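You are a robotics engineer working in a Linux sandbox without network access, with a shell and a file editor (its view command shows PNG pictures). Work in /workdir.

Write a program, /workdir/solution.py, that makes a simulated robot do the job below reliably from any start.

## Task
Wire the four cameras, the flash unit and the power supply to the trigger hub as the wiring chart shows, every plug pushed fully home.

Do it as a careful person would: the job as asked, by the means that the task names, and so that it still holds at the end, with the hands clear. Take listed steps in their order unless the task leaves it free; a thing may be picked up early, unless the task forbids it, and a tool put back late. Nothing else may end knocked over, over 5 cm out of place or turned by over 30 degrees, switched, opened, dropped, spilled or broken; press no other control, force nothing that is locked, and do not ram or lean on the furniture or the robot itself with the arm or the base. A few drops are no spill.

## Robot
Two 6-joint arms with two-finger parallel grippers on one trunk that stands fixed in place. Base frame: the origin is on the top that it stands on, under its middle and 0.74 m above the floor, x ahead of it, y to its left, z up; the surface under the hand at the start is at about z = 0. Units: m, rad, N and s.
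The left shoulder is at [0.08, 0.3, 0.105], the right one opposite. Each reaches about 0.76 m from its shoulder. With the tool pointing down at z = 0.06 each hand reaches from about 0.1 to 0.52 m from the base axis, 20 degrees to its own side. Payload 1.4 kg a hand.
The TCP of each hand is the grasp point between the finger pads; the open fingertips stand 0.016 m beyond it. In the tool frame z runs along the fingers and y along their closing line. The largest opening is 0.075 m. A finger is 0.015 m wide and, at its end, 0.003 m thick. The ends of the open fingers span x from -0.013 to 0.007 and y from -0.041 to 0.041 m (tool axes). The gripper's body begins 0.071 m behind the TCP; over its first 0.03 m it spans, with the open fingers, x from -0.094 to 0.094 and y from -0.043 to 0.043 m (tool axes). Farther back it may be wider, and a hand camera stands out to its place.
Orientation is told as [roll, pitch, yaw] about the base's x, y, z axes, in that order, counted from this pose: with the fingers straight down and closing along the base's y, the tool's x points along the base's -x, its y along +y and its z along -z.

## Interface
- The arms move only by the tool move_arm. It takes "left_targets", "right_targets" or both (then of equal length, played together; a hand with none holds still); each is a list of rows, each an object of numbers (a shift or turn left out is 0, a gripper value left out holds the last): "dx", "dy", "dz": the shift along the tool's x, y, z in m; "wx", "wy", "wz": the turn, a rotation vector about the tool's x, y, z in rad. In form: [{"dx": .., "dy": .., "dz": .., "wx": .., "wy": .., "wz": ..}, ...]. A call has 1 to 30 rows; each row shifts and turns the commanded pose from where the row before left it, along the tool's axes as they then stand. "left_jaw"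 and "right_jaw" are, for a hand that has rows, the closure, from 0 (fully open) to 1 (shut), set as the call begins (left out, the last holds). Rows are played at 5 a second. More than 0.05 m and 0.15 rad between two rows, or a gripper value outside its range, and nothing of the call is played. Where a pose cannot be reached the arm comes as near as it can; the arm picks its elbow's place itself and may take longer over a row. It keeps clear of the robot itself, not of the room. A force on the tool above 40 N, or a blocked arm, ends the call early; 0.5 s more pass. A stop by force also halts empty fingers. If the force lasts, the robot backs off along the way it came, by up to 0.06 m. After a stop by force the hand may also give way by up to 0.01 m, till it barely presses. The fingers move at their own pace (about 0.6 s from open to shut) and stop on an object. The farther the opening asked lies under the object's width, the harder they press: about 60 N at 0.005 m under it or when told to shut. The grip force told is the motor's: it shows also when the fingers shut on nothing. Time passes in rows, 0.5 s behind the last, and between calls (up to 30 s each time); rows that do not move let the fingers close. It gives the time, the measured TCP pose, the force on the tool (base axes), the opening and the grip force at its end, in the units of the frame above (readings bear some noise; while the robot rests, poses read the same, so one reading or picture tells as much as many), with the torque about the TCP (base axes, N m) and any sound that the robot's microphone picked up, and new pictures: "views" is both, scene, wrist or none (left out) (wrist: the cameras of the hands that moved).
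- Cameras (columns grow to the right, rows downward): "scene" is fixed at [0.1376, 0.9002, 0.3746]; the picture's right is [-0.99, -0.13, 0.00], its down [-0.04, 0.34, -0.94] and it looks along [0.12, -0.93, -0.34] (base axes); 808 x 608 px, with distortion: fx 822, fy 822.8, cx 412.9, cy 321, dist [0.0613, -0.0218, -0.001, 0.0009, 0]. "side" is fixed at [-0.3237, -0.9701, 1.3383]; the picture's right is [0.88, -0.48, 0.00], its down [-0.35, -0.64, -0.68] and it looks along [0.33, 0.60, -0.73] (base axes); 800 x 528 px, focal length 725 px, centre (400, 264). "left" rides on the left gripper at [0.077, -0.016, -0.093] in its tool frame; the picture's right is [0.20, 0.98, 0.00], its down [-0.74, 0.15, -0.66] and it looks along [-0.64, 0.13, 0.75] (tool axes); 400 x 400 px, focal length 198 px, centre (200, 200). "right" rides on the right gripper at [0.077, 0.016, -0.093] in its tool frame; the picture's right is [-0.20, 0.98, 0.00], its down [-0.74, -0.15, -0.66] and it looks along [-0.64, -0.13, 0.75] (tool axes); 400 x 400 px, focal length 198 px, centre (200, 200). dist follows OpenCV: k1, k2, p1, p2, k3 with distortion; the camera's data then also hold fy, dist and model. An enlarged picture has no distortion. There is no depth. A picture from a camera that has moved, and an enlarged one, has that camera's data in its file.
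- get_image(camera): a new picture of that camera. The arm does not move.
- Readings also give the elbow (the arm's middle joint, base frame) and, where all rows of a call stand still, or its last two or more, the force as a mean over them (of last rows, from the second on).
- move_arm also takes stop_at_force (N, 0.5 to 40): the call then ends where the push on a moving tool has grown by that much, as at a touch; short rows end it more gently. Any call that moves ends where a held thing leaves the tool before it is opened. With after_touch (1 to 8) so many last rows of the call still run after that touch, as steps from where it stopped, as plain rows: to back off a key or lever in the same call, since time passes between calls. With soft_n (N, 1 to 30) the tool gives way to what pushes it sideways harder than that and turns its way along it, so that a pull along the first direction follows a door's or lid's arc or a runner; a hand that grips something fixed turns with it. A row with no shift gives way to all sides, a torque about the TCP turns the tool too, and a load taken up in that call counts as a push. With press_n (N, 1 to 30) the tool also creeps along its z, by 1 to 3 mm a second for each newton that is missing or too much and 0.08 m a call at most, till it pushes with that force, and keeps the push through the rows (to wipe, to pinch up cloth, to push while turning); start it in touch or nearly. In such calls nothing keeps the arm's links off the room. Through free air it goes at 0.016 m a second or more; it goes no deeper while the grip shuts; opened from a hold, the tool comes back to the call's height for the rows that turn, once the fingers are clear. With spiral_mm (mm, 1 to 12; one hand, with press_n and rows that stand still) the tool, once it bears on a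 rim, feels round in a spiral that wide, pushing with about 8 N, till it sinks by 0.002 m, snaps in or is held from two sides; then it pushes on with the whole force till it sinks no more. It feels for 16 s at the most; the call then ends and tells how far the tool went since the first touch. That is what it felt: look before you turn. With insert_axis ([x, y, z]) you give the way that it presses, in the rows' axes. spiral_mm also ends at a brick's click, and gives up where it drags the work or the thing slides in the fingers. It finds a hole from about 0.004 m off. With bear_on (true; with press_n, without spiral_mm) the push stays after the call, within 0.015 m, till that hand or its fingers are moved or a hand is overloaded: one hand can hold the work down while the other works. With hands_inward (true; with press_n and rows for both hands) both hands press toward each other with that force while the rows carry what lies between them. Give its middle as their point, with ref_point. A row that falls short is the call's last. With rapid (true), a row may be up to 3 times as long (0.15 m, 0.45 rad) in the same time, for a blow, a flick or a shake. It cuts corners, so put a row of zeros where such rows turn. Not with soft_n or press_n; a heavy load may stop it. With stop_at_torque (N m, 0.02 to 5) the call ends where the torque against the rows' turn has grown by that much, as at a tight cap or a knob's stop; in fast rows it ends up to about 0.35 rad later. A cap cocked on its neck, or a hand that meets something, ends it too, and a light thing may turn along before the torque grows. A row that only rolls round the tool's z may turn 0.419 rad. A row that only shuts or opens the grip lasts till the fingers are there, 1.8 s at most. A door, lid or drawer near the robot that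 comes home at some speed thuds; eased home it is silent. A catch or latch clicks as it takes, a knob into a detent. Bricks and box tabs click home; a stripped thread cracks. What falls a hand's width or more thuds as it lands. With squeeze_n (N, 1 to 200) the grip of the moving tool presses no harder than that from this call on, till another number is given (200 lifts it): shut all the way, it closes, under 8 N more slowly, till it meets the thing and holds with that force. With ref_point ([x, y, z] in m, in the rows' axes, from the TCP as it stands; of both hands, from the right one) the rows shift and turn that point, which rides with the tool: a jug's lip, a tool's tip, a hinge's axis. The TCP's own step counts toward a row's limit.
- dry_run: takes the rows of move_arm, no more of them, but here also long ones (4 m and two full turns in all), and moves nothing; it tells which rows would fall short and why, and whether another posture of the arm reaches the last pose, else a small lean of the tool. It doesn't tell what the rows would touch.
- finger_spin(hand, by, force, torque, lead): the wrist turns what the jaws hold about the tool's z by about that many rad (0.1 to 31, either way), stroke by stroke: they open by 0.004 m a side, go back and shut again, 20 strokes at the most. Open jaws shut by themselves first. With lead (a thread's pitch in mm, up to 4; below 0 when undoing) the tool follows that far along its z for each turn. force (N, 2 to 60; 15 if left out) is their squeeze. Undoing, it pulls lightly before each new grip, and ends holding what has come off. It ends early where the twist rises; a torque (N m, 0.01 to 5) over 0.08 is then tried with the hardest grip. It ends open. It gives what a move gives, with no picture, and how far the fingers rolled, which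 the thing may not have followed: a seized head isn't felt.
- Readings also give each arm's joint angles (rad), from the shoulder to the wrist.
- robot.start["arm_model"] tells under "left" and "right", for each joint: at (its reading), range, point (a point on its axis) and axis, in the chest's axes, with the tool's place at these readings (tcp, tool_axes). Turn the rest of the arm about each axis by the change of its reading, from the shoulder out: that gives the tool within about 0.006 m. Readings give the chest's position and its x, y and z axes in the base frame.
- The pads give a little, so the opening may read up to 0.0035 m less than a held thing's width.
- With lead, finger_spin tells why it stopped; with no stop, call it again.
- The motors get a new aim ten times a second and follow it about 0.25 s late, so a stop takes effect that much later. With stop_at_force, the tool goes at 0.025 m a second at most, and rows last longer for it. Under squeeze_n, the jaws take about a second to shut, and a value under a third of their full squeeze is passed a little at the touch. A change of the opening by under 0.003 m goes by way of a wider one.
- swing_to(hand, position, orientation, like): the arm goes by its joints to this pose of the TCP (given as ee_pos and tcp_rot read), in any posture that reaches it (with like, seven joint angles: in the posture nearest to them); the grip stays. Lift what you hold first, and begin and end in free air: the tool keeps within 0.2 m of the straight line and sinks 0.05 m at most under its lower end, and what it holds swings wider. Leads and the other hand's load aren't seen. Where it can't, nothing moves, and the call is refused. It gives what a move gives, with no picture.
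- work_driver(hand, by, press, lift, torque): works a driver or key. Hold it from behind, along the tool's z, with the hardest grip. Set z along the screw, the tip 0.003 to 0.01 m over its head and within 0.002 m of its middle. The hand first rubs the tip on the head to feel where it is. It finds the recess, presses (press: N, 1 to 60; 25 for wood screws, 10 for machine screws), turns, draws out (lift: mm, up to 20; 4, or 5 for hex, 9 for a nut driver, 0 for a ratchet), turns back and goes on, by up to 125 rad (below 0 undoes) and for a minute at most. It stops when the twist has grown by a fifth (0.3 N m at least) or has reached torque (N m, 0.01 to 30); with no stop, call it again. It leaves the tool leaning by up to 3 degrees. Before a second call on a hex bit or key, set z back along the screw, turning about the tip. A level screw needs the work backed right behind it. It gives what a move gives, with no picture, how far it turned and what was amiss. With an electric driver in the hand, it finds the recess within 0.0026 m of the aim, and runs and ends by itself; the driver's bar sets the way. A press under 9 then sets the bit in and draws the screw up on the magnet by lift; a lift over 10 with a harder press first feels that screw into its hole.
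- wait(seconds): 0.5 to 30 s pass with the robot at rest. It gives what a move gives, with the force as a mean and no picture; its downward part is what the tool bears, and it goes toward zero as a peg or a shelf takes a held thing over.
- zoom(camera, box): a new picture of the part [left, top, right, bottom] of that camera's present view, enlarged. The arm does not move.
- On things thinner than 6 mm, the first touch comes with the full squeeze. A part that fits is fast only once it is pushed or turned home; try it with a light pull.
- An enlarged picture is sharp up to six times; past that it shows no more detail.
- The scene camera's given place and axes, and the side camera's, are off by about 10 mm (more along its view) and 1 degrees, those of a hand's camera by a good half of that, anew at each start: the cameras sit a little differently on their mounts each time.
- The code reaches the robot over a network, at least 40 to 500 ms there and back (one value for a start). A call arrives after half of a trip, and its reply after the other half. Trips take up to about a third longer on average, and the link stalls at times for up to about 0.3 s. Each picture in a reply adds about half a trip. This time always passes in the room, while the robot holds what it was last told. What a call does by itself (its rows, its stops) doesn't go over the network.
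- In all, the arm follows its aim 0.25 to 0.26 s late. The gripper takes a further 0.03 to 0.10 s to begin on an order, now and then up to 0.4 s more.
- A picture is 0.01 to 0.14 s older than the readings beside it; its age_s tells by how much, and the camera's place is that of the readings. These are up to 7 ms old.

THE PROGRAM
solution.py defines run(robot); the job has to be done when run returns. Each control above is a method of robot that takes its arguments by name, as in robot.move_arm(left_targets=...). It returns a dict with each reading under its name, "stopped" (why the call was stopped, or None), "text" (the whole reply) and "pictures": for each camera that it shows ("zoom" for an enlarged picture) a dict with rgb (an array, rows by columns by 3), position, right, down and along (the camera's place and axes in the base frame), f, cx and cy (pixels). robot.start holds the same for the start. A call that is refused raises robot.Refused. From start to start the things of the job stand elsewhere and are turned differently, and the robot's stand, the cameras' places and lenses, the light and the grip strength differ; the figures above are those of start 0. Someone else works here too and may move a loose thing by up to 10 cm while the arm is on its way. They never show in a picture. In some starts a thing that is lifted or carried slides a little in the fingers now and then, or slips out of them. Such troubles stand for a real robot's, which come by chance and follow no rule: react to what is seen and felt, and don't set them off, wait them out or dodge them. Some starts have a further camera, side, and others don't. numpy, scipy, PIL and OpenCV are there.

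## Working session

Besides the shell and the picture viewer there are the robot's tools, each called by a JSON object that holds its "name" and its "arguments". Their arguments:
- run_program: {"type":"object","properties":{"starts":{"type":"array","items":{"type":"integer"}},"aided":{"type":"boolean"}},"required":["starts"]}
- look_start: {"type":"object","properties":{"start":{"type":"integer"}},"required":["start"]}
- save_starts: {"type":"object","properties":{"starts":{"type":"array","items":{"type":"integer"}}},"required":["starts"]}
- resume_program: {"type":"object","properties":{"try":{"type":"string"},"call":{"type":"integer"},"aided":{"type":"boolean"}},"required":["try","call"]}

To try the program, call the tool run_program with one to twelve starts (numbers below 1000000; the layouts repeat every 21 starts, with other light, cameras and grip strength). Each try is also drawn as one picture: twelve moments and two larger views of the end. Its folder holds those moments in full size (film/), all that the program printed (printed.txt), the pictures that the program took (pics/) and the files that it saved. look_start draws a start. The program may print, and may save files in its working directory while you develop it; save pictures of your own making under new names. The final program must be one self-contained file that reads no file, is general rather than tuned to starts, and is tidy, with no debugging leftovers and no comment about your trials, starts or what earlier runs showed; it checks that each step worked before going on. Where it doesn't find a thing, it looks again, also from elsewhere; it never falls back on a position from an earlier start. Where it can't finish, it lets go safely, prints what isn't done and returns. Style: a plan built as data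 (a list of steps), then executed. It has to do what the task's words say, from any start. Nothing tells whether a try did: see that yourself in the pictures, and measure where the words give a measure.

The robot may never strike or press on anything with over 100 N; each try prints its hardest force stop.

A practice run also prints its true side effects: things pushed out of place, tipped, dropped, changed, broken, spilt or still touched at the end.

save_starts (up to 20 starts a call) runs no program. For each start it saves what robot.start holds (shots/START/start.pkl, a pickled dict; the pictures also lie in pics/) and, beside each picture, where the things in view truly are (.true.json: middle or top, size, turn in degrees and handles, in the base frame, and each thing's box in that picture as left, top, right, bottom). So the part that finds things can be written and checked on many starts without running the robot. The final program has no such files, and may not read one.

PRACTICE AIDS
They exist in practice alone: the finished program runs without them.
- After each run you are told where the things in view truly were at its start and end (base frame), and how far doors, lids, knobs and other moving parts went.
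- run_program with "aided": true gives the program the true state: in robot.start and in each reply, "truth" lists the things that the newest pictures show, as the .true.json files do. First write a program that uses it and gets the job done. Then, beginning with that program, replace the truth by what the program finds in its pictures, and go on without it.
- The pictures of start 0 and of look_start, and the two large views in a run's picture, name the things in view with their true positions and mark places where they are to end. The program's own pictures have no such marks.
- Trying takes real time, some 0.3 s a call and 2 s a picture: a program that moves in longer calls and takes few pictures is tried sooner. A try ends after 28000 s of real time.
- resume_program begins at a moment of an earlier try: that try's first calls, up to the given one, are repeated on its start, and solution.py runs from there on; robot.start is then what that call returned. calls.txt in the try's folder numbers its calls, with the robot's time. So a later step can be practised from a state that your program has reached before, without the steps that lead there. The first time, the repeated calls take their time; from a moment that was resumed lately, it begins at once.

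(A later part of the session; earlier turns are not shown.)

View /workdir/v/si0.png

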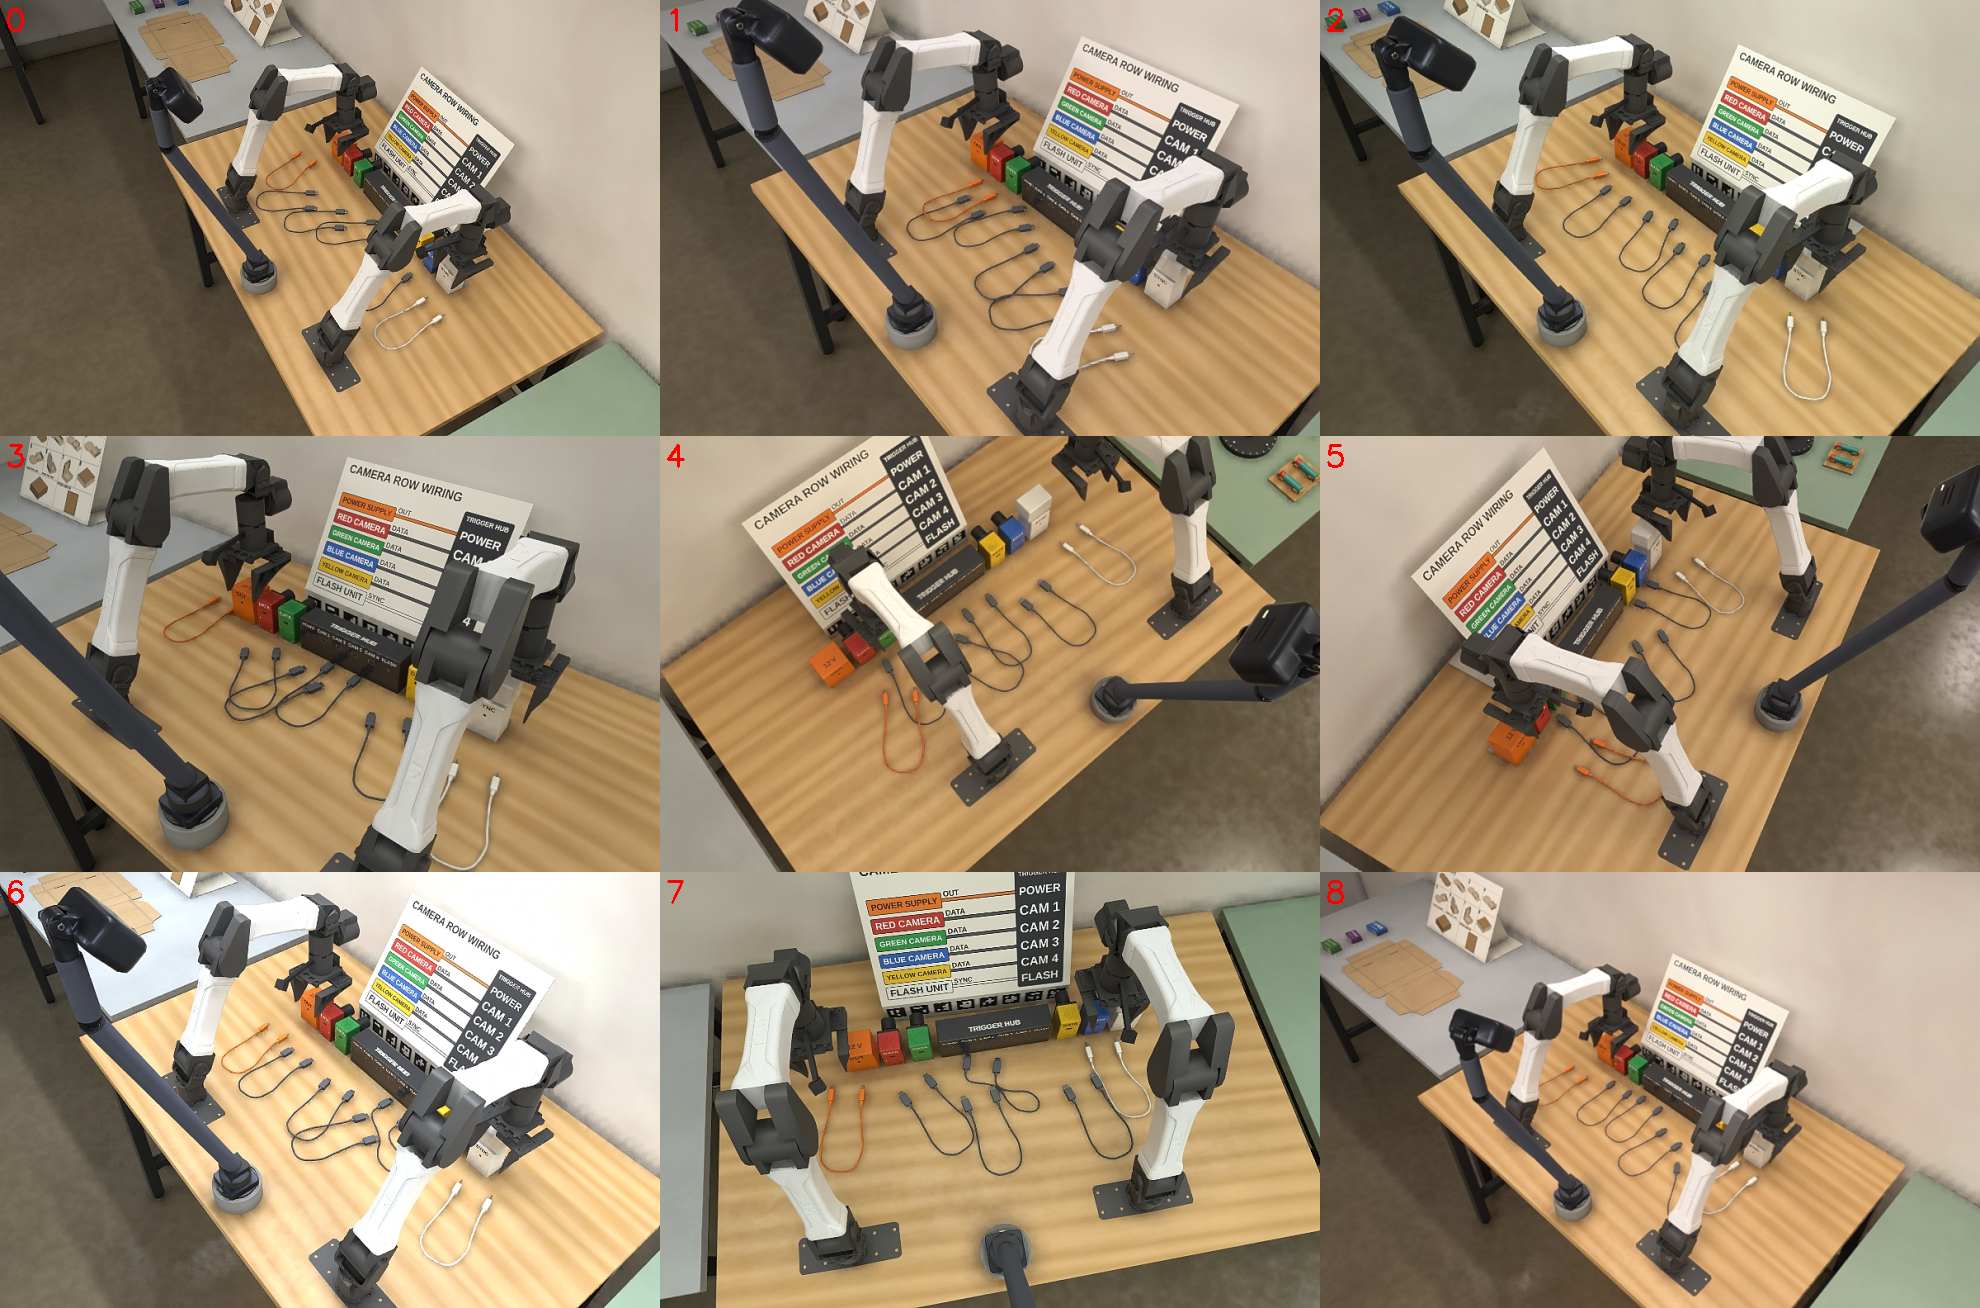

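View /workdir/v/si9.png

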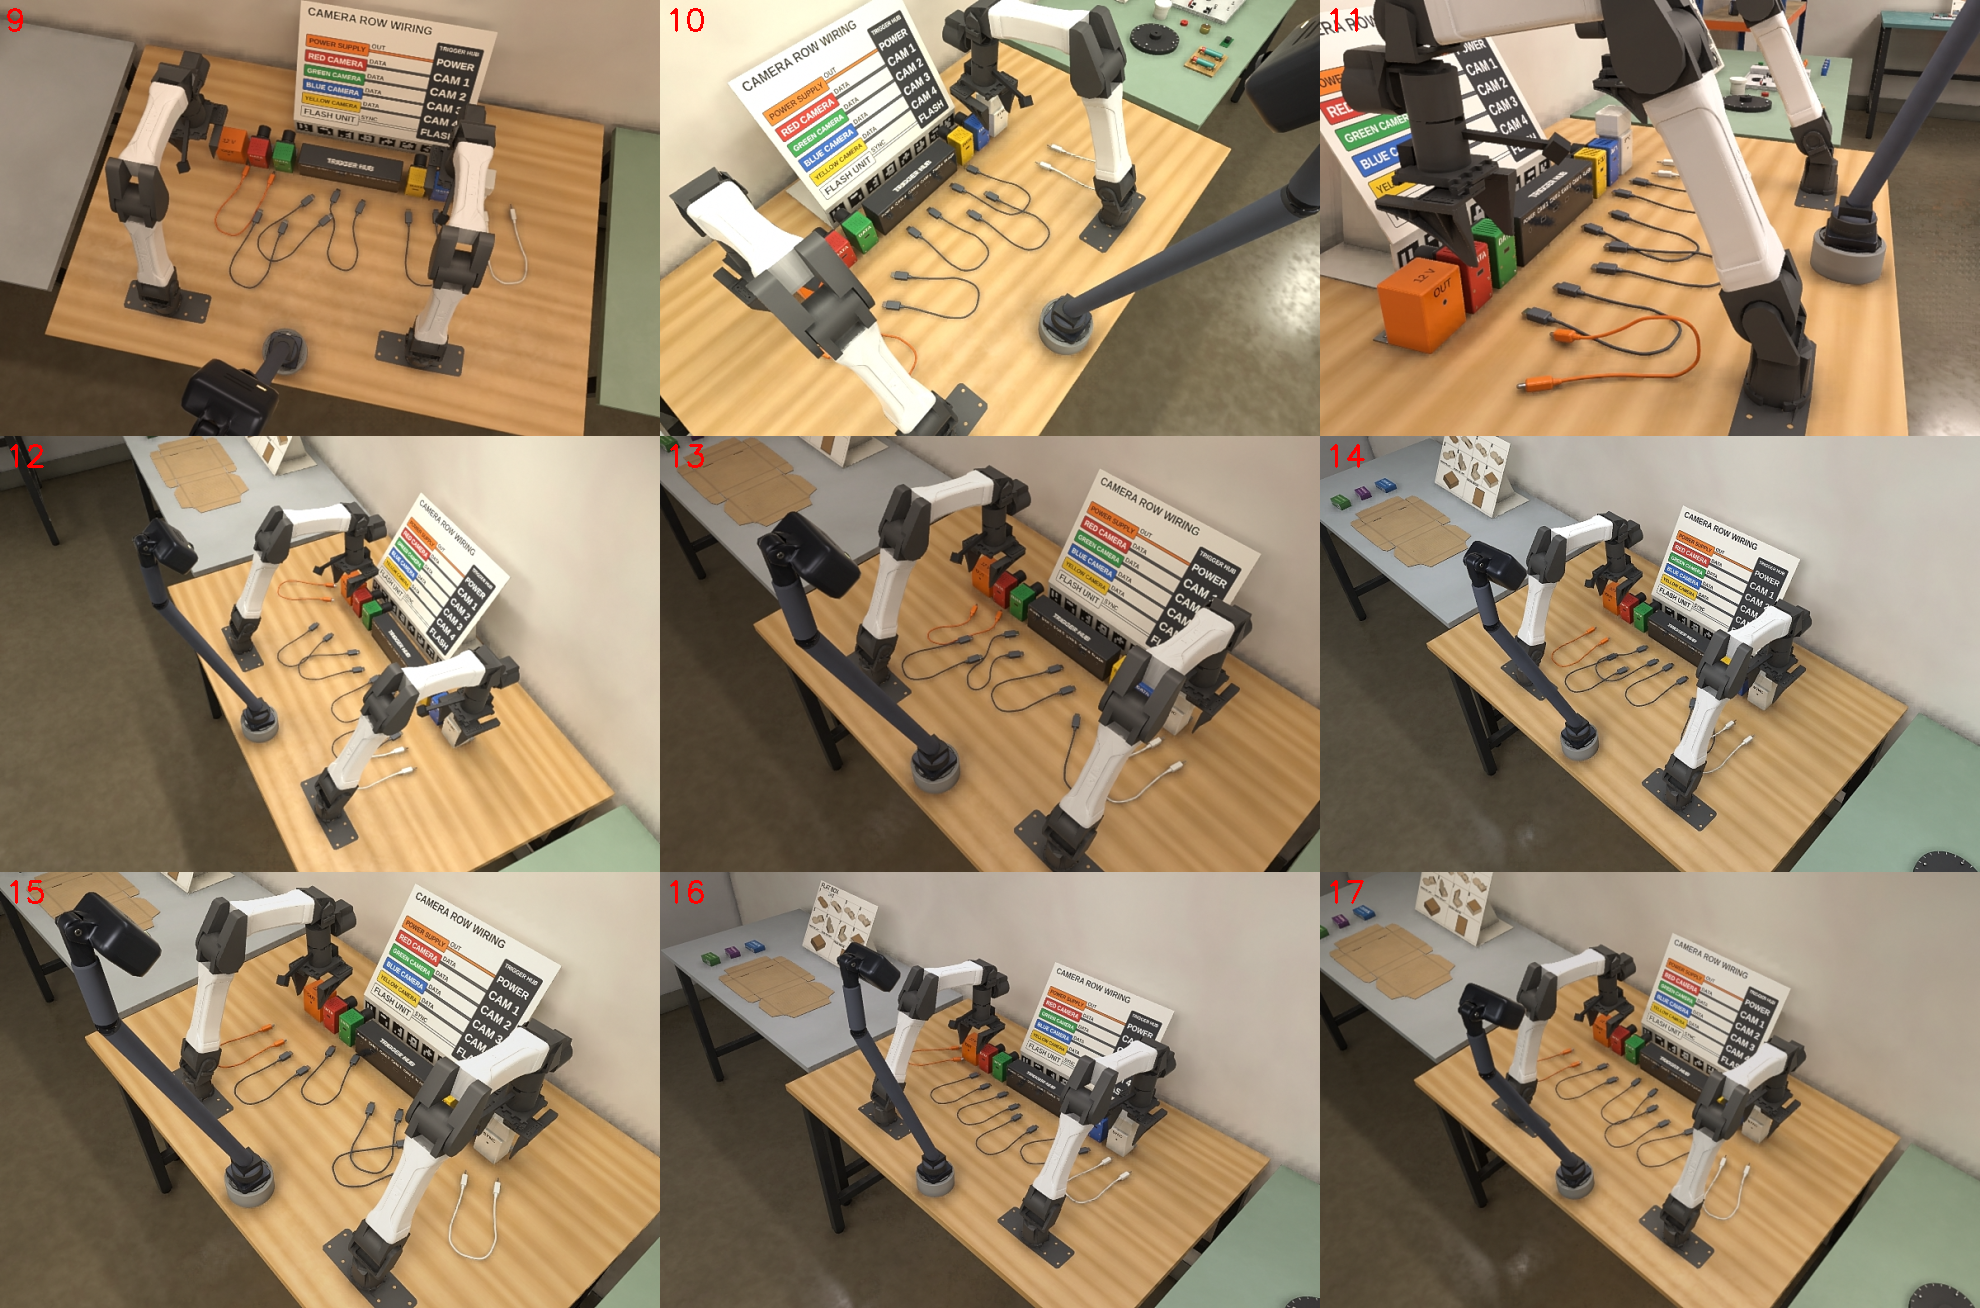

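```bash
cd /workdir; python - <<'E'
import json,glob
for i in range(20):
    T={}
    for f in glob.glob(f'shots/{i}/pics/*.true.json'):
        for t in json.load(open(f))['things']:
            T[(t['name'],tuple(t['centre']))]=t
    print('==',i, set(k[0] for k in T)-{'data plug','data lead','sync plug','sync lead','power plug','power lead'})
    print('  '+'; '.join(f"{k[0][0]} {t['centre'][0]:.3f},{t['centre'][1]:.3f},{t['centre'][2]*1000:.0f} y{t['yaw']+90:.0f} t{t['tilt']}" for k,t in sorted(T.items(),key=lambda x:-x[0][1][1]) if 'plug' in k[0]))
E
```

```text
== 0 set()
  p 0.329,0.421,6 y22 t90; p 0.355,0.358,6 y22 t90; d 0.284,0.237,6 y-30 t90; d 0.250,0.178,6 y-30 t90; d 0.327,0.121,6 y-32 t90; d 0.291,0.063,6 y-32 t90; d 0.387,0.037,6 y-26 t90; d 0.358,-0.024,6 y-26 t90; s 0.356,-0.275,6 y6 t90; s 0.362,-0.343,6 y6 t90
== 1 set()
  p 0.384,0.283,6 y-5 t90; d 0.319,0.252,6 y-7 t90; p 0.377,0.216,6 y-5 t90; d 0.311,0.185,6 y-7 t90; d 0.399,0.138,6 y-26 t90; d 0.369,0.077,6 y-26 t90; d 0.334,0.017,6 y-4 t90; d 0.322,-0.049,6 y-1 t90; s 0.307,-0.251,6 y-27 t90; s 0.276,-0.312,6 y-27 t90
== 2 set()
  p 0.382,0.396,6 y-23 t90; p 0.355,0.334,6 y-23 t90; d 0.328,0.278,6 y10 t90; d 0.340,0.211,6 y10 t90; d 0.347,0.131,6 y25 t90; d 0.375,0.069,6 y25 t90; d 0.331,0.001,6 y16 t90; d 0.350,-0.064,6 y16 t90; s 0.366,-0.304,6 y39 t90; s 0.409,-0.357,6 y39 t90
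== 3 set()
  p 0.446,0.455,6 y1 t90; p 0.447,0.387,6 y1 t90; d 0.340,0.241,6 y36 t90; d 0.380,0.186,6 y37 t90; d 0.364,0.115,6 y-19 t88; d 0.411,0.072,6 y0 t90; d 0.345,0.054,6 y-19 t90; d 0.411,0.004,6 y0 t90; s 0.329,-0.263,6 y14 t90; s 0.345,-0.329,6 y14 t90
== 4 set()
  p 0.334,0.394,6 y-34 t90; d 0.395,0.342,6 y-11 t90; p 0.296,0.337,6 y-32 t88; d 0.383,0.275,6 y-10 t90; d 0.310,0.230,6 y26 t90; d 0.338,0.167,6 y27 t88; d 0.373,0.118,6 y-4 t90; d 0.368,0.051,6 y-4 t90; s 0.360,-0.187,6 y10 t90; s 0.371,-0.254,6 y10 t90
== 5 set()
  p 0.309,0.320,6 y-1 t90; p 0.310,0.251,6 y0 t89; d 0.403,0.240,6 y-12 t90; d 0.389,0.174,6 y-12 t90; d 0.352,0.147,9 y70 t90; d 0.291,0.058,12 y38 t72; d 0.353,-0.004,6 y-34 t90; d 0.313,-0.058,6 y-36 t90; s 0.361,-0.246,6 y-19 t90; s 0.338,-0.310,6 y-19 t90
== 6 set()
  p 0.328,0.394,6 y14 t90; p 0.344,0.330,6 y8 t90; d 0.321,0.280,6 y4 t90; d 0.336,0.219,6 y1 t90; d 0.328,0.133,6 y19 t90; d 0.349,0.069,6 y18 t90; d 0.326,0.001,6 y-17 t88; d 0.303,-0.063,6 y-19 t90; s 0.364,-0.270,6 y17 t90; s 0.385,-0.335,6 y17 t90
== 7 set()
  p 0.387,0.316,6 y-10 t90; p 0.375,0.249,6 y-10 t90; d 0.348,0.156,6 y28 t90; d 0.380,0.097,6 y29 t90; d 0.312,0.026,6 y14 t90; d 0.410,0.011,6 y-17 t90; d 0.323,-0.039,6 y10 t90; d 0.390,-0.055,6 y-17 t90; s 0.392,-0.267,6 y0 t90; s 0.392,-0.335,6 y0 t90
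== 8 set()
  p 0.334,0.400,6 y-3 t90; p 0.331,0.332,6 y-3 t90; d 0.375,0.248,6 y5 t90; d 0.381,0.180,6 y5 t90; d 0.393,0.133,6 y1 t90; d 0.394,0.065,6 y1 t90; d 0.339,-0.001,6 y-8 t90; d 0.330,-0.069,6 y-8 t90; s 0.395,-0.233,6 y-8 t90; s 0.387,-0.301,6 y-7 t90
== 9 set()
  p 0.418,0.198,6 y-8 t90; d 0.304,0.141,6 y-11 t90; p 0.408,0.131,6 y-8 t90; d 0.289,0.074,6 y-10 t89; d 0.370,0.031,6 y-38 t90; d 0.328,-0.022,6 y-38 t90; d 0.394,-0.035,6 y-13 t90; d 0.378,-0.102,6 y-13 t90; s 0.418,-0.406,6 y17 t90; s 0.437,-0.471,6 y17 t90
== 10 set()
  p 0.330,0.324,6 y17 t90; p 0.349,0.259,6 y17 t90; d 0.298,0.173,6 y31 t90; d 0.333,0.114,6 y31 t90; d 0.387,0.019,6 y1 t90; d 0.388,-0.049,6 y1 t90; d 0.311,-0.102,6 y2 t90; d 0.314,-0.170,6 y3 t89; s 0.274,-0.328,6 y9 t90; s 0.285,-0.395,6 y9 t90
== 11 set()
  p 0.296,0.383,6 y107 t90; p 0.305,0.302,10 y77 t74; d 0.355,0.270,6 y-7 t90; d 0.346,0.203,6 y-6 t90; d 0.321,0.133,6 y6 t90; d 0.328,0.067,6 y6 t89; d 0.388,0.023,6 y-17 t90; d 0.367,-0.041,6 y-19 t90; s 0.357,-0.256,6 y8 t90; s 0.367,-0.324,6 y8 t90
== 12 set()
  p 0.419,0.420,6 y-34 t90; p 0.381,0.364,6 y-34 t90; d 0.288,0.272,6 y21 t90; d 0.309,0.212,6 y20 t90; d 0.349,0.125,6 y-16 t90; d 0.330,0.059,6 y-16 t90; d 0.359,0.005,6 y10 t90; d 0.371,-0.062,6 y10 t90; s 0.303,-0.233,6 y-8 t90; s 0.291,-0.295,6 y-8 t90
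== 13 set()
  p 0.373,0.297,6 y28 t90; p 0.405,0.237,6 y28 t90; d 0.286,0.237,6 y-21 t90; d 0.262,0.174,6 y-21 t90; d 0.383,0.172,6 y-35 t90; d 0.344,0.116,6 y-35 t90; d 0.380,0.018,6 y-23 t90; d 0.354,-0.045,6 y-23 t90; s 0.390,-0.272,6 y-12 t90; s 0.374,-0.338,6 y-14 t90
== 14 set()
  p 0.325,0.314,6 y-4 t90; p 0.321,0.246,6 y-4 t90; d 0.287,0.178,6 y-15 t90; d 0.375,0.135,6 y-17 t90; d 0.269,0.113,6 y-15 t90; d 0.355,0.070,6 y-17 t90; d 0.372,0.022,6 y-10 t90; d 0.361,-0.045,6 y-10 t90; s 0.329,-0.252,6 y-5 t88; s 0.322,-0.320,6 y-7 t90
== 15 set()
  p 0.313,0.376,6 y-8 t90; p 0.303,0.308,6 y-8 t90; d 0.285,0.260,6 y2 t90; d 0.384,0.200,6 y24 t90; d 0.288,0.192,6 y2 t90; d 0.412,0.138,6 y24 t90; d 0.333,-0.006,6 y32 t90; d 0.369,-0.064,6 y33 t90; s 0.354,-0.276,6 y33 t90; s 0.392,-0.333,6 y33 t90
== 16 set()
  p 0.454,0.429,6 y-36 t90; p 0.414,0.374,6 y-36 t90; d 0.393,0.269,6 y-13 t90; d 0.377,0.203,6 y-13 t90; d 0.388,0.135,6 y-15 t90; d 0.370,0.069,6 y-15 t90; d 0.340,0.030,6 y-4 t90; d 0.335,-0.038,6 y-4 t90; s 0.389,-0.269,6 y-9 t90; s 0.379,-0.336,6 y-9 t90
== 17 set()
  p 0.333,0.390,6 y-20 t90; p 0.310,0.326,6 y-20 t90; d 0.359,0.256,6 y-20 t90; d 0.336,0.192,6 y-20 t90; d 0.379,0.130,6 y1 t90; d 0.380,0.062,6 y1 t90; d 0.331,0.021,6 y-14 t90; d 0.310,-0.042,6 y-19 t90; s 0.317,-0.254,6 y19 t90; s 0.339,-0.318,6 y19 t90
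== 18 set()
  p 0.316,0.384,6 y-29 t90; p 0.283,0.325,6 y-29 t90; d 0.305,0.244,6 y-33 t90; d 0.396,0.196,6 y-35 t90; d 0.268,0.187,6 y-33 t90; d 0.357,0.140,6 y-35 t90; d 0.332,0.011,6 y36 t90; d 0.370,-0.045,6 y35 t90; s 0.403,-0.268,6 y29 t90; s 0.437,-0.327,6 y29 t90
== 19 set()
  p 0.380,0.376,6 y-4 t90; p 0.375,0.308,6 y-4 t90; d 0.303,0.253,6 y-16 t90; d 0.376,0.191,6 y-12 t90; d 0.286,0.188,6 y-17 t89; d 0.361,0.124,6 y-12 t90; d 0.386,0.057,6 y1 t90; d 0.388,-0.011,6 y1 t90; s 0.295,-0.244,6 y-12 t90; s 0.280,-0.311,6 y-12 t90
```

{"name": "look_start", "arguments": {"start": 3}}

```text
clock: 0.0
left_ee_pos: [0.3983, 0.2951, 0.1166]
left_tcp_rot: [-0.011, 0.005, 0.003]
left_wrist_force: [-0.6, -0.2, -0.3]
left_moment: [-0.03, -0.06, 0.01]
left_grip_width: 0.0753
left_grip_force: 0.2
left_joint angles: [0.009, 0.436, 0.0, 1.325, 1.386, 1.56, 0.012]
left_elbow: [0.1921, 0.2995, 0.3432]
right_ee_pos: [0.3982, -0.2949, 0.1223]
right_tcp_rot: [0.009, 0.023, -0.002]
right_wrist_force: [-0.3, 0.4, 0.0]
right_moment: [0.0, 0.02, 0.0]
right_grip_width: 0.075
right_grip_force: 0.1
right_joint angles: [0.009, 0.456, 0.0, 1.279, 1.429, 1.562, 0.01]
right_elbow: [0.1952, -0.299, 0.3427]
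chest position: [0.0001, 0.0001, 0.1049]
chest axes: [[1.0, 0.0, 0.0], [0.0, 1.0, 0.0], [0.0, 0.0, 1.0]]
pictures: runs/002_start3/pics/000_scene.png, runs/002_start3/pics/000_right.png, runs/002_start3/pics/000_left.png, runs/002_start3/pics/000_side.png
```

```bash
cd /workdir; cat > lib0.py <<'E'
import numpy as np, cv2, pickle, time
from scipy.spatial.transform import Rotation as Rot
R0=np.diag([-1.,1.,-1.])
def rpy2R(r): return Rot.from_euler('xyz',r).as_matrix()@R0
def R2rpy(R): return Rot.from_matrix(R@R0).as_euler('xyz')
class Arm:
    def __init__(s,robot,h):
        s.r=robot; s.h=h; s.upd(robot.start); s.cp=s.p.copy(); s.cR=s.R.copy()
    def upd(s,o):
        s.o=o; s.p=np.array(o[s.h+'_ee_pos']); s.R=rpy2R(o[s.h+'_tcp_rot']); s.F=np.array(o[s.h+'_wrist_force']); s.w=o[s.h+'_grip_width']
    def rows(s,p,R,step=0.03,ang=0.12):
        p=np.array(p,float); rv=Rot.from_matrix(s.cR.T@R).as_rotvec(); d=p-s.cp
        n=max(1,int(np.ceil(max(np.linalg.norm(d)/step,np.linalg.norm(rv)/ang))))
        out=[];Rc=s.cR.copy()
        for i in range(n):
            t=Rc.T@d/n; w=rv/n
            out.append(dict(zip(['dx','dy','dz','wx','wy','wz'],map(float,[*t,*w])))); Rc=Rc@Rot.from_rotvec(w).as_matrix()
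        return out
    def go(s,p,R=None,step=0.03,jaw=None,hold=0,**kw):
        R=s.cR if R is None else R
        rows=s.rows(p,R,step)+[{'dx':0.}]*hold
        if jaw is not None: kw[s.h+'_jaw']=jaw
        for i in range(0,len(rows),30):
            o=s.r.move_arm(**{s.h+'_targets':rows[i:i+30]},**kw); s.upd(o)
        s.cp=np.array(p,float); s.cR=R
        print(s.h,'cmd',np.round(s.cp,4),np.round(R2rpy(R),3),'err',np.round((s.p-s.cp)*1000,1),np.round(np.degrees(Rot.from_matrix(s.R@R.T).as_rotvec()),2),'F',s.F,'w',s.w,o['stopped'],o['clock'])
        return o
E
cat > e1.py <<'E'
def run(robot):
    L=Arm(robot,'left'); Rr=Arm(robot,'right'); log=[]
    def shot(a,tag,boxes=()):
        t=time.time(); o=robot.get_image(camera=a.h); log.append((tag,o)); print('img',time.time()-t,o['clock'])
        for b in boxes:
            t=time.time(); o=robot.zoom(camera=a.h,box=list(b)); log.append((tag+'z',o)); p=o['pictures']['zoom']; print('zoom',time.time()-t,o['clock'],b,{k:(v if k!='rgb' else v.shape) for k,v in p.items()})
    o=L.go([0.36,0.2,0.15],rpy2R([0,0,0])); print(o['text']); print(o.keys())
    shot(L,'a',[(0,0,400,400),(100,50,300,250)])
    L.go([0.38,0.2,0.10],rpy2R([0,-0.45,0]))
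    shot(L,'b',[(0,0,400,400),(100,50,300,250),(160,130,240,210)])
    L.go([0.39,0.05,0.09],rpy2R([0,-0.45,0]))
    shot(L,'c',[(0,0,400,400),(100,50,300,250),(160,130,240,210)])
    Rr.go([0.39,-0.2,0.09],rpy2R([0,-0.45,0]))
    shot(Rr,'d',[(0,0,400,400),(100,50,300,250)])
    Rr.go([0.39,-0.2,0.09],jaw=0.8,hold=4)
    shot(Rr,'e',[(0,0,400,400),(100,50,300,250)])
    log.append(('sc',robot.zoom(camera='scene',box=[100,150,500,450])))
    pickle.dump(log,open('log.pkl','wb'))
E
cat lib0.py e1.py > solution.py
```

```text
(no output)
```

{"name": "run_program", "arguments": {"starts": [0], "aided": true}}

```text
start 0: the program crashed; ended at 2 s after 2 calls; force stops 0; side effects: none; picture: runs/003_start0/film.png
truly, at the start (base frame, m): power lead middle [0.245, 0.35, 0.003]; power plug middle [0.329, 0.421, 0.006], turned -68.0 degrees; power plug middle [0.355, 0.358, 0.006], turned -68.0 degrees; sync lead middle [0.253, -0.32, 0.003]; sync plug middle [0.356, -0.275, 0.006], turned -84.0 degrees; sync plug middle [0.362, -0.343, 0.006], turned -84.0 degrees; data lead middle [0.176, 0.259, 0.003]; data plug middle [0.284, 0.237, 0.006], turned -120.0 degrees; data plug middle [0.25, 0.178, 0.006], turned -120.0 degrees; data lead middle [0.216, 0.138, 0.003]; data plug middle [0.327, 0.121, 0.006], turned -122.0 degrees; data plug middle [0.291, 0.063, 0.006], turned -122.0 degrees; data lead middle [0.279, 0.052, 0.003]; data plug middle [0.387, 0.037, 0.006], turned -116.0 degrees; data plug middle [0.358, -0.024, 0.006], turned -116.0 degrees; data lead middle [0.256, -0.184, 0.003]
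truly, at the end (base frame, m): power lead middle [0.245, 0.35, 0.003]; power plug middle [0.329, 0.421, 0.006], turned -68.0 degrees; power plug middle [0.355, 0.358, 0.006], turned -68.0 degrees; sync lead middle [0.253, -0.32, 0.003]; sync plug middle [0.356, -0.275, 0.006], turned -84.0 degrees; sync plug middle [0.362, -0.343, 0.006], turned -84.0 degrees; data lead middle [0.176, 0.259, 0.003]; data plug middle [0.284, 0.237, 0.006], turned -120.0 degrees; data plug middle [0.25, 0.178, 0.006], turned -120.0 degrees; data lead middle [0.216, 0.138, 0.003]; data plug middle [0.327, 0.121, 0.006], turned -122.0 degrees; data plug middle [0.291, 0.063, 0.006], turned -122.0 degrees; data lead middle [0.279, 0.052, 0.003]; data plug middle [0.387, 0.037, 0.006], turned -116.0 degrees; data plug middle [0.358, -0.024, 0.006], turned -116.0 degrees; data lead middle [0.256, -0.184, 0.003]
left cmd [0.36 0.2  0.15] [0. 0. 0.] err [ 1.1 -0.3 -8.5] [-0.29  1.32 -0.05] F [ 1.5  0.4 -2.8] w 0.075 None 1.4
clock: 1.4
left_ee_pos: [0.3611, 0.1997, 0.1415]
left_tcp_rot: [-0.005, 0.023, -0.001]
left_wrist_force: [1.5, 0.4, -2.8]
left_moment: [-0.07, -0.06, -0.07]
left_grip_width: 0.075
left_grip_force: 0.1
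left_joint angles: [0.278, 0.363, 0.0, 1.333, 1.466, 1.56, 0.276]
left_elbow: [0.1679, 0.2709, 0.3512]
right_ee_pos: [0.3992, -0.2946, 0.1199]
right_tcp_rot: [0.012, 0.017, -0.002]
right_wrist_force: [-0.2, 0.0, -0.5]
right_moment: [0.0, 0.0, -0.03]
right_grip_width: 0.0749
right_grip_force: 0.0
right_joint angles: [0.009, 0.454, 0.0, 1.29, 1.415, 1.559, 0.01]
right_elbow: [0.1969, -0.2982, 0.338]
left joints allow a turn about the tool's z of: [2.443, -1.745]
chest position: [0.0, 0.0001, 0.105]
chest axes: [[1.0, 0.0, 0.0], [0.0, 1.0, 0.0], [0.0, 0.0, 1.0]]
dict_keys(['stopped', 'text', 'clock', 'left_ee_pos', 'left_tcp_rot', 'left_wrist_force', 'left_moment', 'left_grip_width', 'left_grip_force', 'left_joint angles', 'left_elbow', 'right_ee_pos', 'right_tcp_rot', 'right_wrist_force', 'right_moment', 'right_grip_width', 'right_grip_force', 'right_joint angles', 'right_elbow', "left joints allow a turn about the tool's z of", 'chest position', 'chest axes', 'truth', 'pictures'])
Traceback (most recent call last):
  File "solution.py", line 35, in run
    shot(L,'a',[(0,0,400,400),(100,50,300,250)])
    ~~~~^^^^^^^^^^^^^^^^^^^^^^^^^^^^^^^^^^^^^^^^
  File "solution.py", line 31, in shot
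    t=time.time(); o=robot.get_image(camera=a.h); log.append((tag,o)); print('img',time.time()-t,o['clock'])
                                                                                                 ~^^^^^^^^^
KeyError: 'clock'
```

```bash
cd /workdir; sed -i "s/print('img',time.time()-t,o\['clock'\])/print('img',time.time()-t,o.keys(),o['text'])/; s/time.time()-t,o\['clock'\],b/time.time()-t,b/" e1.py; cat lib0.py e1.py > solution.py
```

```text
(no output)
```

{"name": "run_program", "arguments": {"starts": [0], "aided": true}}

```text
start 0: the program ran to its end; ended at 10 s after 23 calls; force stops 0; side effects: none; picture: runs/004_start0/film.png
truly, at the start (base frame, m): power lead middle [0.245, 0.35, 0.003]; power plug middle [0.329, 0.421, 0.006], turned -68.0 degrees; power plug middle [0.355, 0.358, 0.006], turned -68.0 degrees; sync lead middle [0.253, -0.32, 0.003]; sync plug middle [0.356, -0.275, 0.006], turned -84.0 degrees; sync plug middle [0.362, -0.343, 0.006], turned -84.0 degrees; data lead middle [0.176, 0.259, 0.003]; data plug middle [0.284, 0.237, 0.006], turned -120.0 degrees; data plug middle [0.25, 0.178, 0.006], turned -120.0 degrees; data lead middle [0.216, 0.138, 0.003]; data plug middle [0.327, 0.121, 0.006], turned -122.0 degrees; data plug middle [0.291, 0.063, 0.006], turned -122.0 degrees; data lead middle [0.279, 0.052, 0.003]; data plug middle [0.387, 0.037, 0.006], turned -116.0 degrees; data plug middle [0.358, -0.024, 0.006], turned -116.0 degrees; data lead middle [0.256, -0.184, 0.003]
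truly, at the end (base frame, m): power lead middle [0.245, 0.35, 0.003]; power plug middle [0.329, 0.421, 0.006], turned -68.0 degrees; power plug middle [0.355, 0.358, 0.006], turned -68.0 degrees; sync lead middle [0.253, -0.32, 0.003]; sync plug middle [0.356, -0.275, 0.006], turned -84.0 degrees; sync plug middle [0.362, -0.343, 0.006], turned -84.0 degrees; data lead middle [0.176, 0.259, 0.003]; data plug middle [0.284, 0.237, 0.006], turned -120.0 degrees; data plug middle [0.25, 0.178, 0.006], turned -120.0 degrees; data lead middle [0.216, 0.138, 0.003]; data plug middle [0.327, 0.121, 0.006], turned -122.0 degrees; data plug middle [0.291, 0.063, 0.006], turned -122.0 degrees; data lead middle [0.279, 0.052, 0.003]; data plug middle [0.387, 0.037, 0.006], turned -116.0 degrees; data plug middle [0.358, -0.024, 0.006], turned -116.0 degrees; data lead middle [0.256, -0.184, 0.003]
6954689025879 (0, 0, 400, 400) {'position': array([0.279 , 0.0358, 0.1429]), 'right': array([-0.1764,  0.9791, -0.1015]), 'down': array([0.3758, 0.1622, 0.9124]), 'along': array([ 0.9097,  0.1227, -0.3965]), 'f': 197.9, 'cx': 200.0, 'cy': 200.0, 'age_s': 0.084, 'rgb': (400, 400, 3)}
zoom 0.5291962623596191 (100, 50, 300, 250) {'position': array([0.279 , 0.0358, 0.1429]), 'right': array([-0.1763,  0.9791, -0.1015]), 'down': array([0.3758, 0.1623, 0.9124]), 'along': array([ 0.9097,  0.1226, -0.3965]), 'f': 395.8, 'cx': 200.0, 'cy': 300.0, 'age_s': 0.094, 'rgb': (400, 400, 3)}
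zoom 0.4677705764770508 (160, 130, 240, 210) {'position': array([0.279 , 0.0358, 0.1429]), 'right': array([-0.1763,  0.9791, -0.1016]), 'down': array([0.3758, 0.1623, 0.9124]), 'along': array([ 0.9098,  0.1226, -0.3965]), 'f': 989.5, 'cx': 200.0, 'cy': 350.0, 'age_s': 0.075, 'rgb': (400, 400, 3)}
right cmd [ 0.39 -0.2   0.09] [ 0.   -0.45  0.  ] err [-0.4  0.7 -2.4] [0.26 1.26 0.41] F [4.3 0.4 1.6] w 0.0749 None 7.1
img 0.6075015068054199 dict_keys(['stopped', 'text', 'taken', 'truth', 'pictures']) taken
zoom 0.48472142219543457 (0, 0, 400, 400) {'position': array([ 0.2812, -0.1845,  0.1407]), 'right': array([0.1761, 0.9804, 0.0881]), 'down': array([ 0.4015, -0.1533,  0.9029]), 'along': array([ 0.8987, -0.1237, -0.4207]), 'f': 197.9, 'cx': 200.0, 'cy': 200.0, 'age_s': 0.088, 'rgb': (400, 400, 3)}
zoom 0.5168087482452393 (100, 50, 300, 250) {'position': array([ 0.2812, -0.1845,  0.1407]), 'right': array([0.176 , 0.9804, 0.0882]), 'down': array([ 0.4016, -0.1534,  0.9029]), 'along': array([ 0.8987, -0.1235, -0.4207]), 'f': 395.8, 'cx': 200.0, 'cy': 300.0, 'age_s': 0.078, 'rgb': (400, 400, 3)}
right cmd [ 0.39 -0.2   0.09] [ 0.   -0.45  0.  ] err [-0.7 -0.1 -3.1] [-0.11  0.86  0.18] F [3.5 1.  0.4] w 0.0153 None 9.3
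img 0.6186127662658691 dict_keys(['stopped', 'text', 'taken', 'truth', 'pictures']) taken
zoom 0.5004608631134033 (0, 0, 400, 400) {'position': array([ 0.2808, -0.1843,  0.1388]), 'right': array([0.1806, 0.98  , 0.0833]), 'down': array([ 0.3935, -0.1496,  0.9071]), 'along': array([ 0.9014, -0.131 , -0.4127]), 'f': 197.9, 'cx': 200.0, 'cy': 200.0, 'age_s': 0.09, 'rgb': (400, 400, 3)}
zoom 0.4692368507385254 (100, 50, 300, 250) {'position': array([ 0.2808, -0.1843,  0.1388]), 'right': array([0.1806, 0.98  , 0.0833]), 'down': array([ 0.3935, -0.1496,  0.9071]), 'along': array([ 0.9014, -0.131 , -0.4127]), 'f': 395.8, 'cx': 200.0, 'cy': 300.0, 'age_s': 0.104, 'rgb': (400, 400, 3)}
```

```bash
cd /workdir; ls -R runs/004*
```

```text
runs/004_start0:
calls.txt
film
film.png
log.pkl
pics
printed.txt
solution.py

runs/004_start0/film:
00_0s.png
01_0s.png
02_0s.png
03_5s.png
04_5s.png
05_5s.png
06_5s.png
07_5s.png
08_5s.png
09_10s.png
10_10s.png
11_10s.png

runs/004_start0/pics:
000_left.json
000_left.png
000_right.json
000_right.png
000_scene.json
000_scene.png
000_side.json
000_side.png
002_left.json
002_left.png
003_zoom.json
003_zoom.png
004_zoom.json
004_zoom.png
006_left.json
006_left.png
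007_zoom.json
007_zoom.png
008_zoom.json
008_zoom.png
009_zoom.json
009_zoom.png
012_left.json
012_left.png
013_zoom.json
013_zoom.png
014_zoom.json
014_zoom.png
015_zoom.json
015_zoom.png
017_right.json
017_right.png
018_zoom.json
018_zoom.png
019_zoom.json
019_zoom.png
021_right.json
021_right.png
022_zoom.json
022_zoom.png
023_zoom.json
023_zoom.png
024_zoom.json
024_zoom.png
```

```bash
cd /workdir; cat > mont.py <<'E'
import sys,cv2,numpy as np,os
def mont(ims,out,cols=4,size=None,labels=None):
    A=[]
    for i,im in enumerate(ims):
        if size: 
            s=size/max(im.shape[:2]); im=cv2.resize(im,None,fx=s,fy=s,interpolation=cv2.INTER_AREA if s<1 else cv2.INTER_CUBIC)
        im=np.ascontiguousarray(im)
        if labels: cv2.putText(im,str(labels[i]),(4,16),0,0.5,(255,0,255),1)
        A.append(im)
    H=max(a.shape[0] for a in A);W=max(a.shape[1] for a in A)
    rows=(len(A)+cols-1)//cols
    M=np.zeros((rows*H,min(cols,len(A))*W,3),np.uint8)
    for i,a in enumerate(A): M[i//cols*H:i//cols*H+a.shape[0],i%cols*W:i%cols*W+a.shape[1]]=a
    cv2.imwrite(out,M)
if __name__=='__main__':
    out,cols,size=sys.argv[1],int(sys.argv[2]),int(sys.argv[3]); fs=sys.argv[4:]
    ims=[cv2.imread(f) for f in fs]
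    ims=[im[::-1,::-1] if im.shape[0]==im.shape[1] and os.environ.get('FLIP','1')=='1' else im for im in ims]
    mont(ims,out,cols,size,[os.path.basename(f) for f in fs])
E
cd runs/004_start0; cat calls.txt | head -30; grep -E "^(left|right) cmd" printed.txt; cd pics; python /workdir/mont.py /workdir/v/a.png 4 480 002_left.png 004_zoom.png 006_left.png 008_zoom.png 009_zoom.png 012_left.png 014_zoom.png 015_zoom.png 017_right.png 019_zoom.png 023_zoom.png 024_zoom.png
```

```text
1 1.5 s move_arm
2 1.5 s get_image
3 1.6 s zoom
4 1.7 s zoom
5 3.1 s move_arm
6 3.2 s get_image
7 3.3 s zoom
8 3.4 s zoom
9 3.5 s zoom
10 5.3 s move_arm
11 5.4 s get_image
12 5.5 s zoom
13 5.6 s zoom
14 5.7 s zoom
15 7.1 s move_arm
16 7.1 s get_image
17 7.2 s zoom
18 7.3 s zoom
19 9.3 s move_arm
20 9.4 s get_image
21 9.5 s zoom
22 9.6 s zoom
23 9.7 s zoom
left cmd [0.36 0.2  0.15] [0. 0. 0.] err [ 1.2 -0.2 -8. ] [-0.23  1.09 -0.06] F [ 1.8  0.3 -2.4] w 0.075 None 1.5
left cmd [0.38 0.2  0.1 ] [ 0.   -0.45  0.  ] err [ 0.5  0.6 -1.5] [-0.26  0.57 -0.24] F [ 7.5 -1.8  1.6] w 0.075 None 3.1
left cmd [0.39 0.05 0.09] [ 0.   -0.45  0.  ] err [-0.6  0.5  3.3] [-0.62 -0.23 -0.3 ] F [-6.1  7.9 -2.8] w 0.075 None 5.3
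right cmd [ 0.39 -0.2   0.09] [ 0.   -0.45  0.  ] err [-0.4  0.7 -2.4] [0.26 1.26 0.41] F [4.3 0.4 1.6] w 0.0749 None 7.1
right cmd [ 0.39 -0.2   0.09] [ 0.   -0.45  0.  ] err [-0.7 -0.1 -3.1] [-0.11  0.86  0.18] F [3.5 1.  0.4] w 0.0153 None 9.3
```

View /workdir/v/a.png

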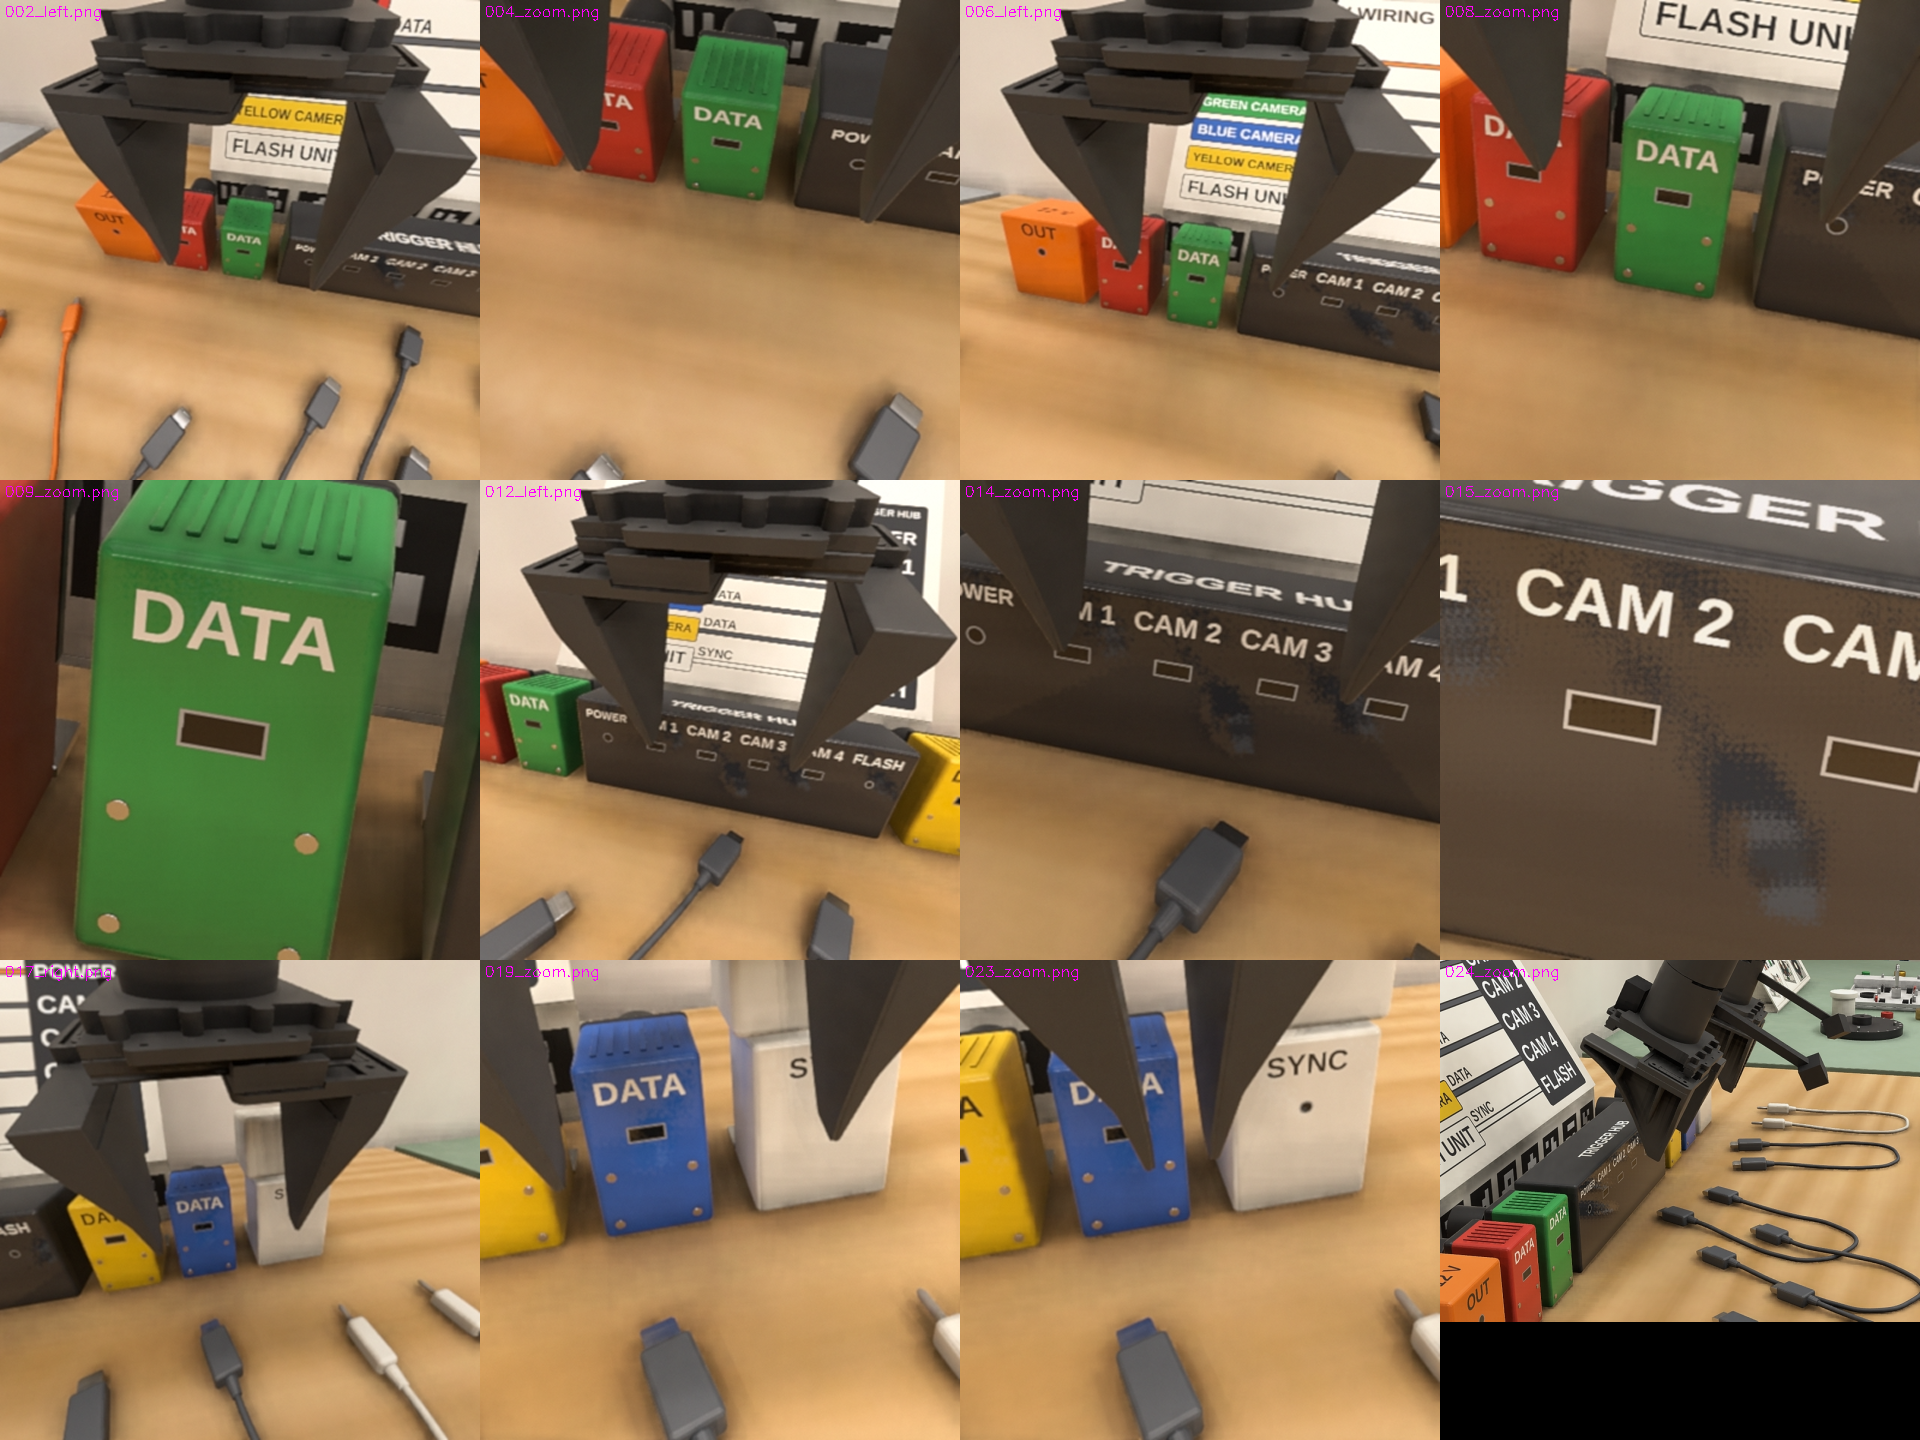

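```bash
cd /workdir; cat > e2.py <<'E'
def run(robot):
    L=Arm(robot,'left'); log=[]
    def q(): return np.array(L.o['left_joint angles'])
    p0=np.array([0.37,0.15,0.10]); R=rpy2R([0,-0.45,0])
    L.go(p0,R); print(q())
    for ax in (2,1,0):
        print('axis',ax)
        for d in [1,2,3,4,5,6,8,10,9,8,7,6,5,4,3,2,1,0,-2,-4,-3,-2,-1,0]:
            p=p0.copy(); p[ax]+=d*0.001; L.go(p); log.append((ax,d,L.o))
    for i in range(3):
        o=robot.wait(seconds=3); L.upd(o); print('wait',(L.p-p0)*1000,L.F)
    o=robot.zoom(camera='scene',box=[200,150,400,300])
    o=robot.get_image(camera='scene')
    pickle.dump(log,open('log.pkl','wb'))
E
cat lib0.py e2.py > solution.py
```

```text
(no output)
```

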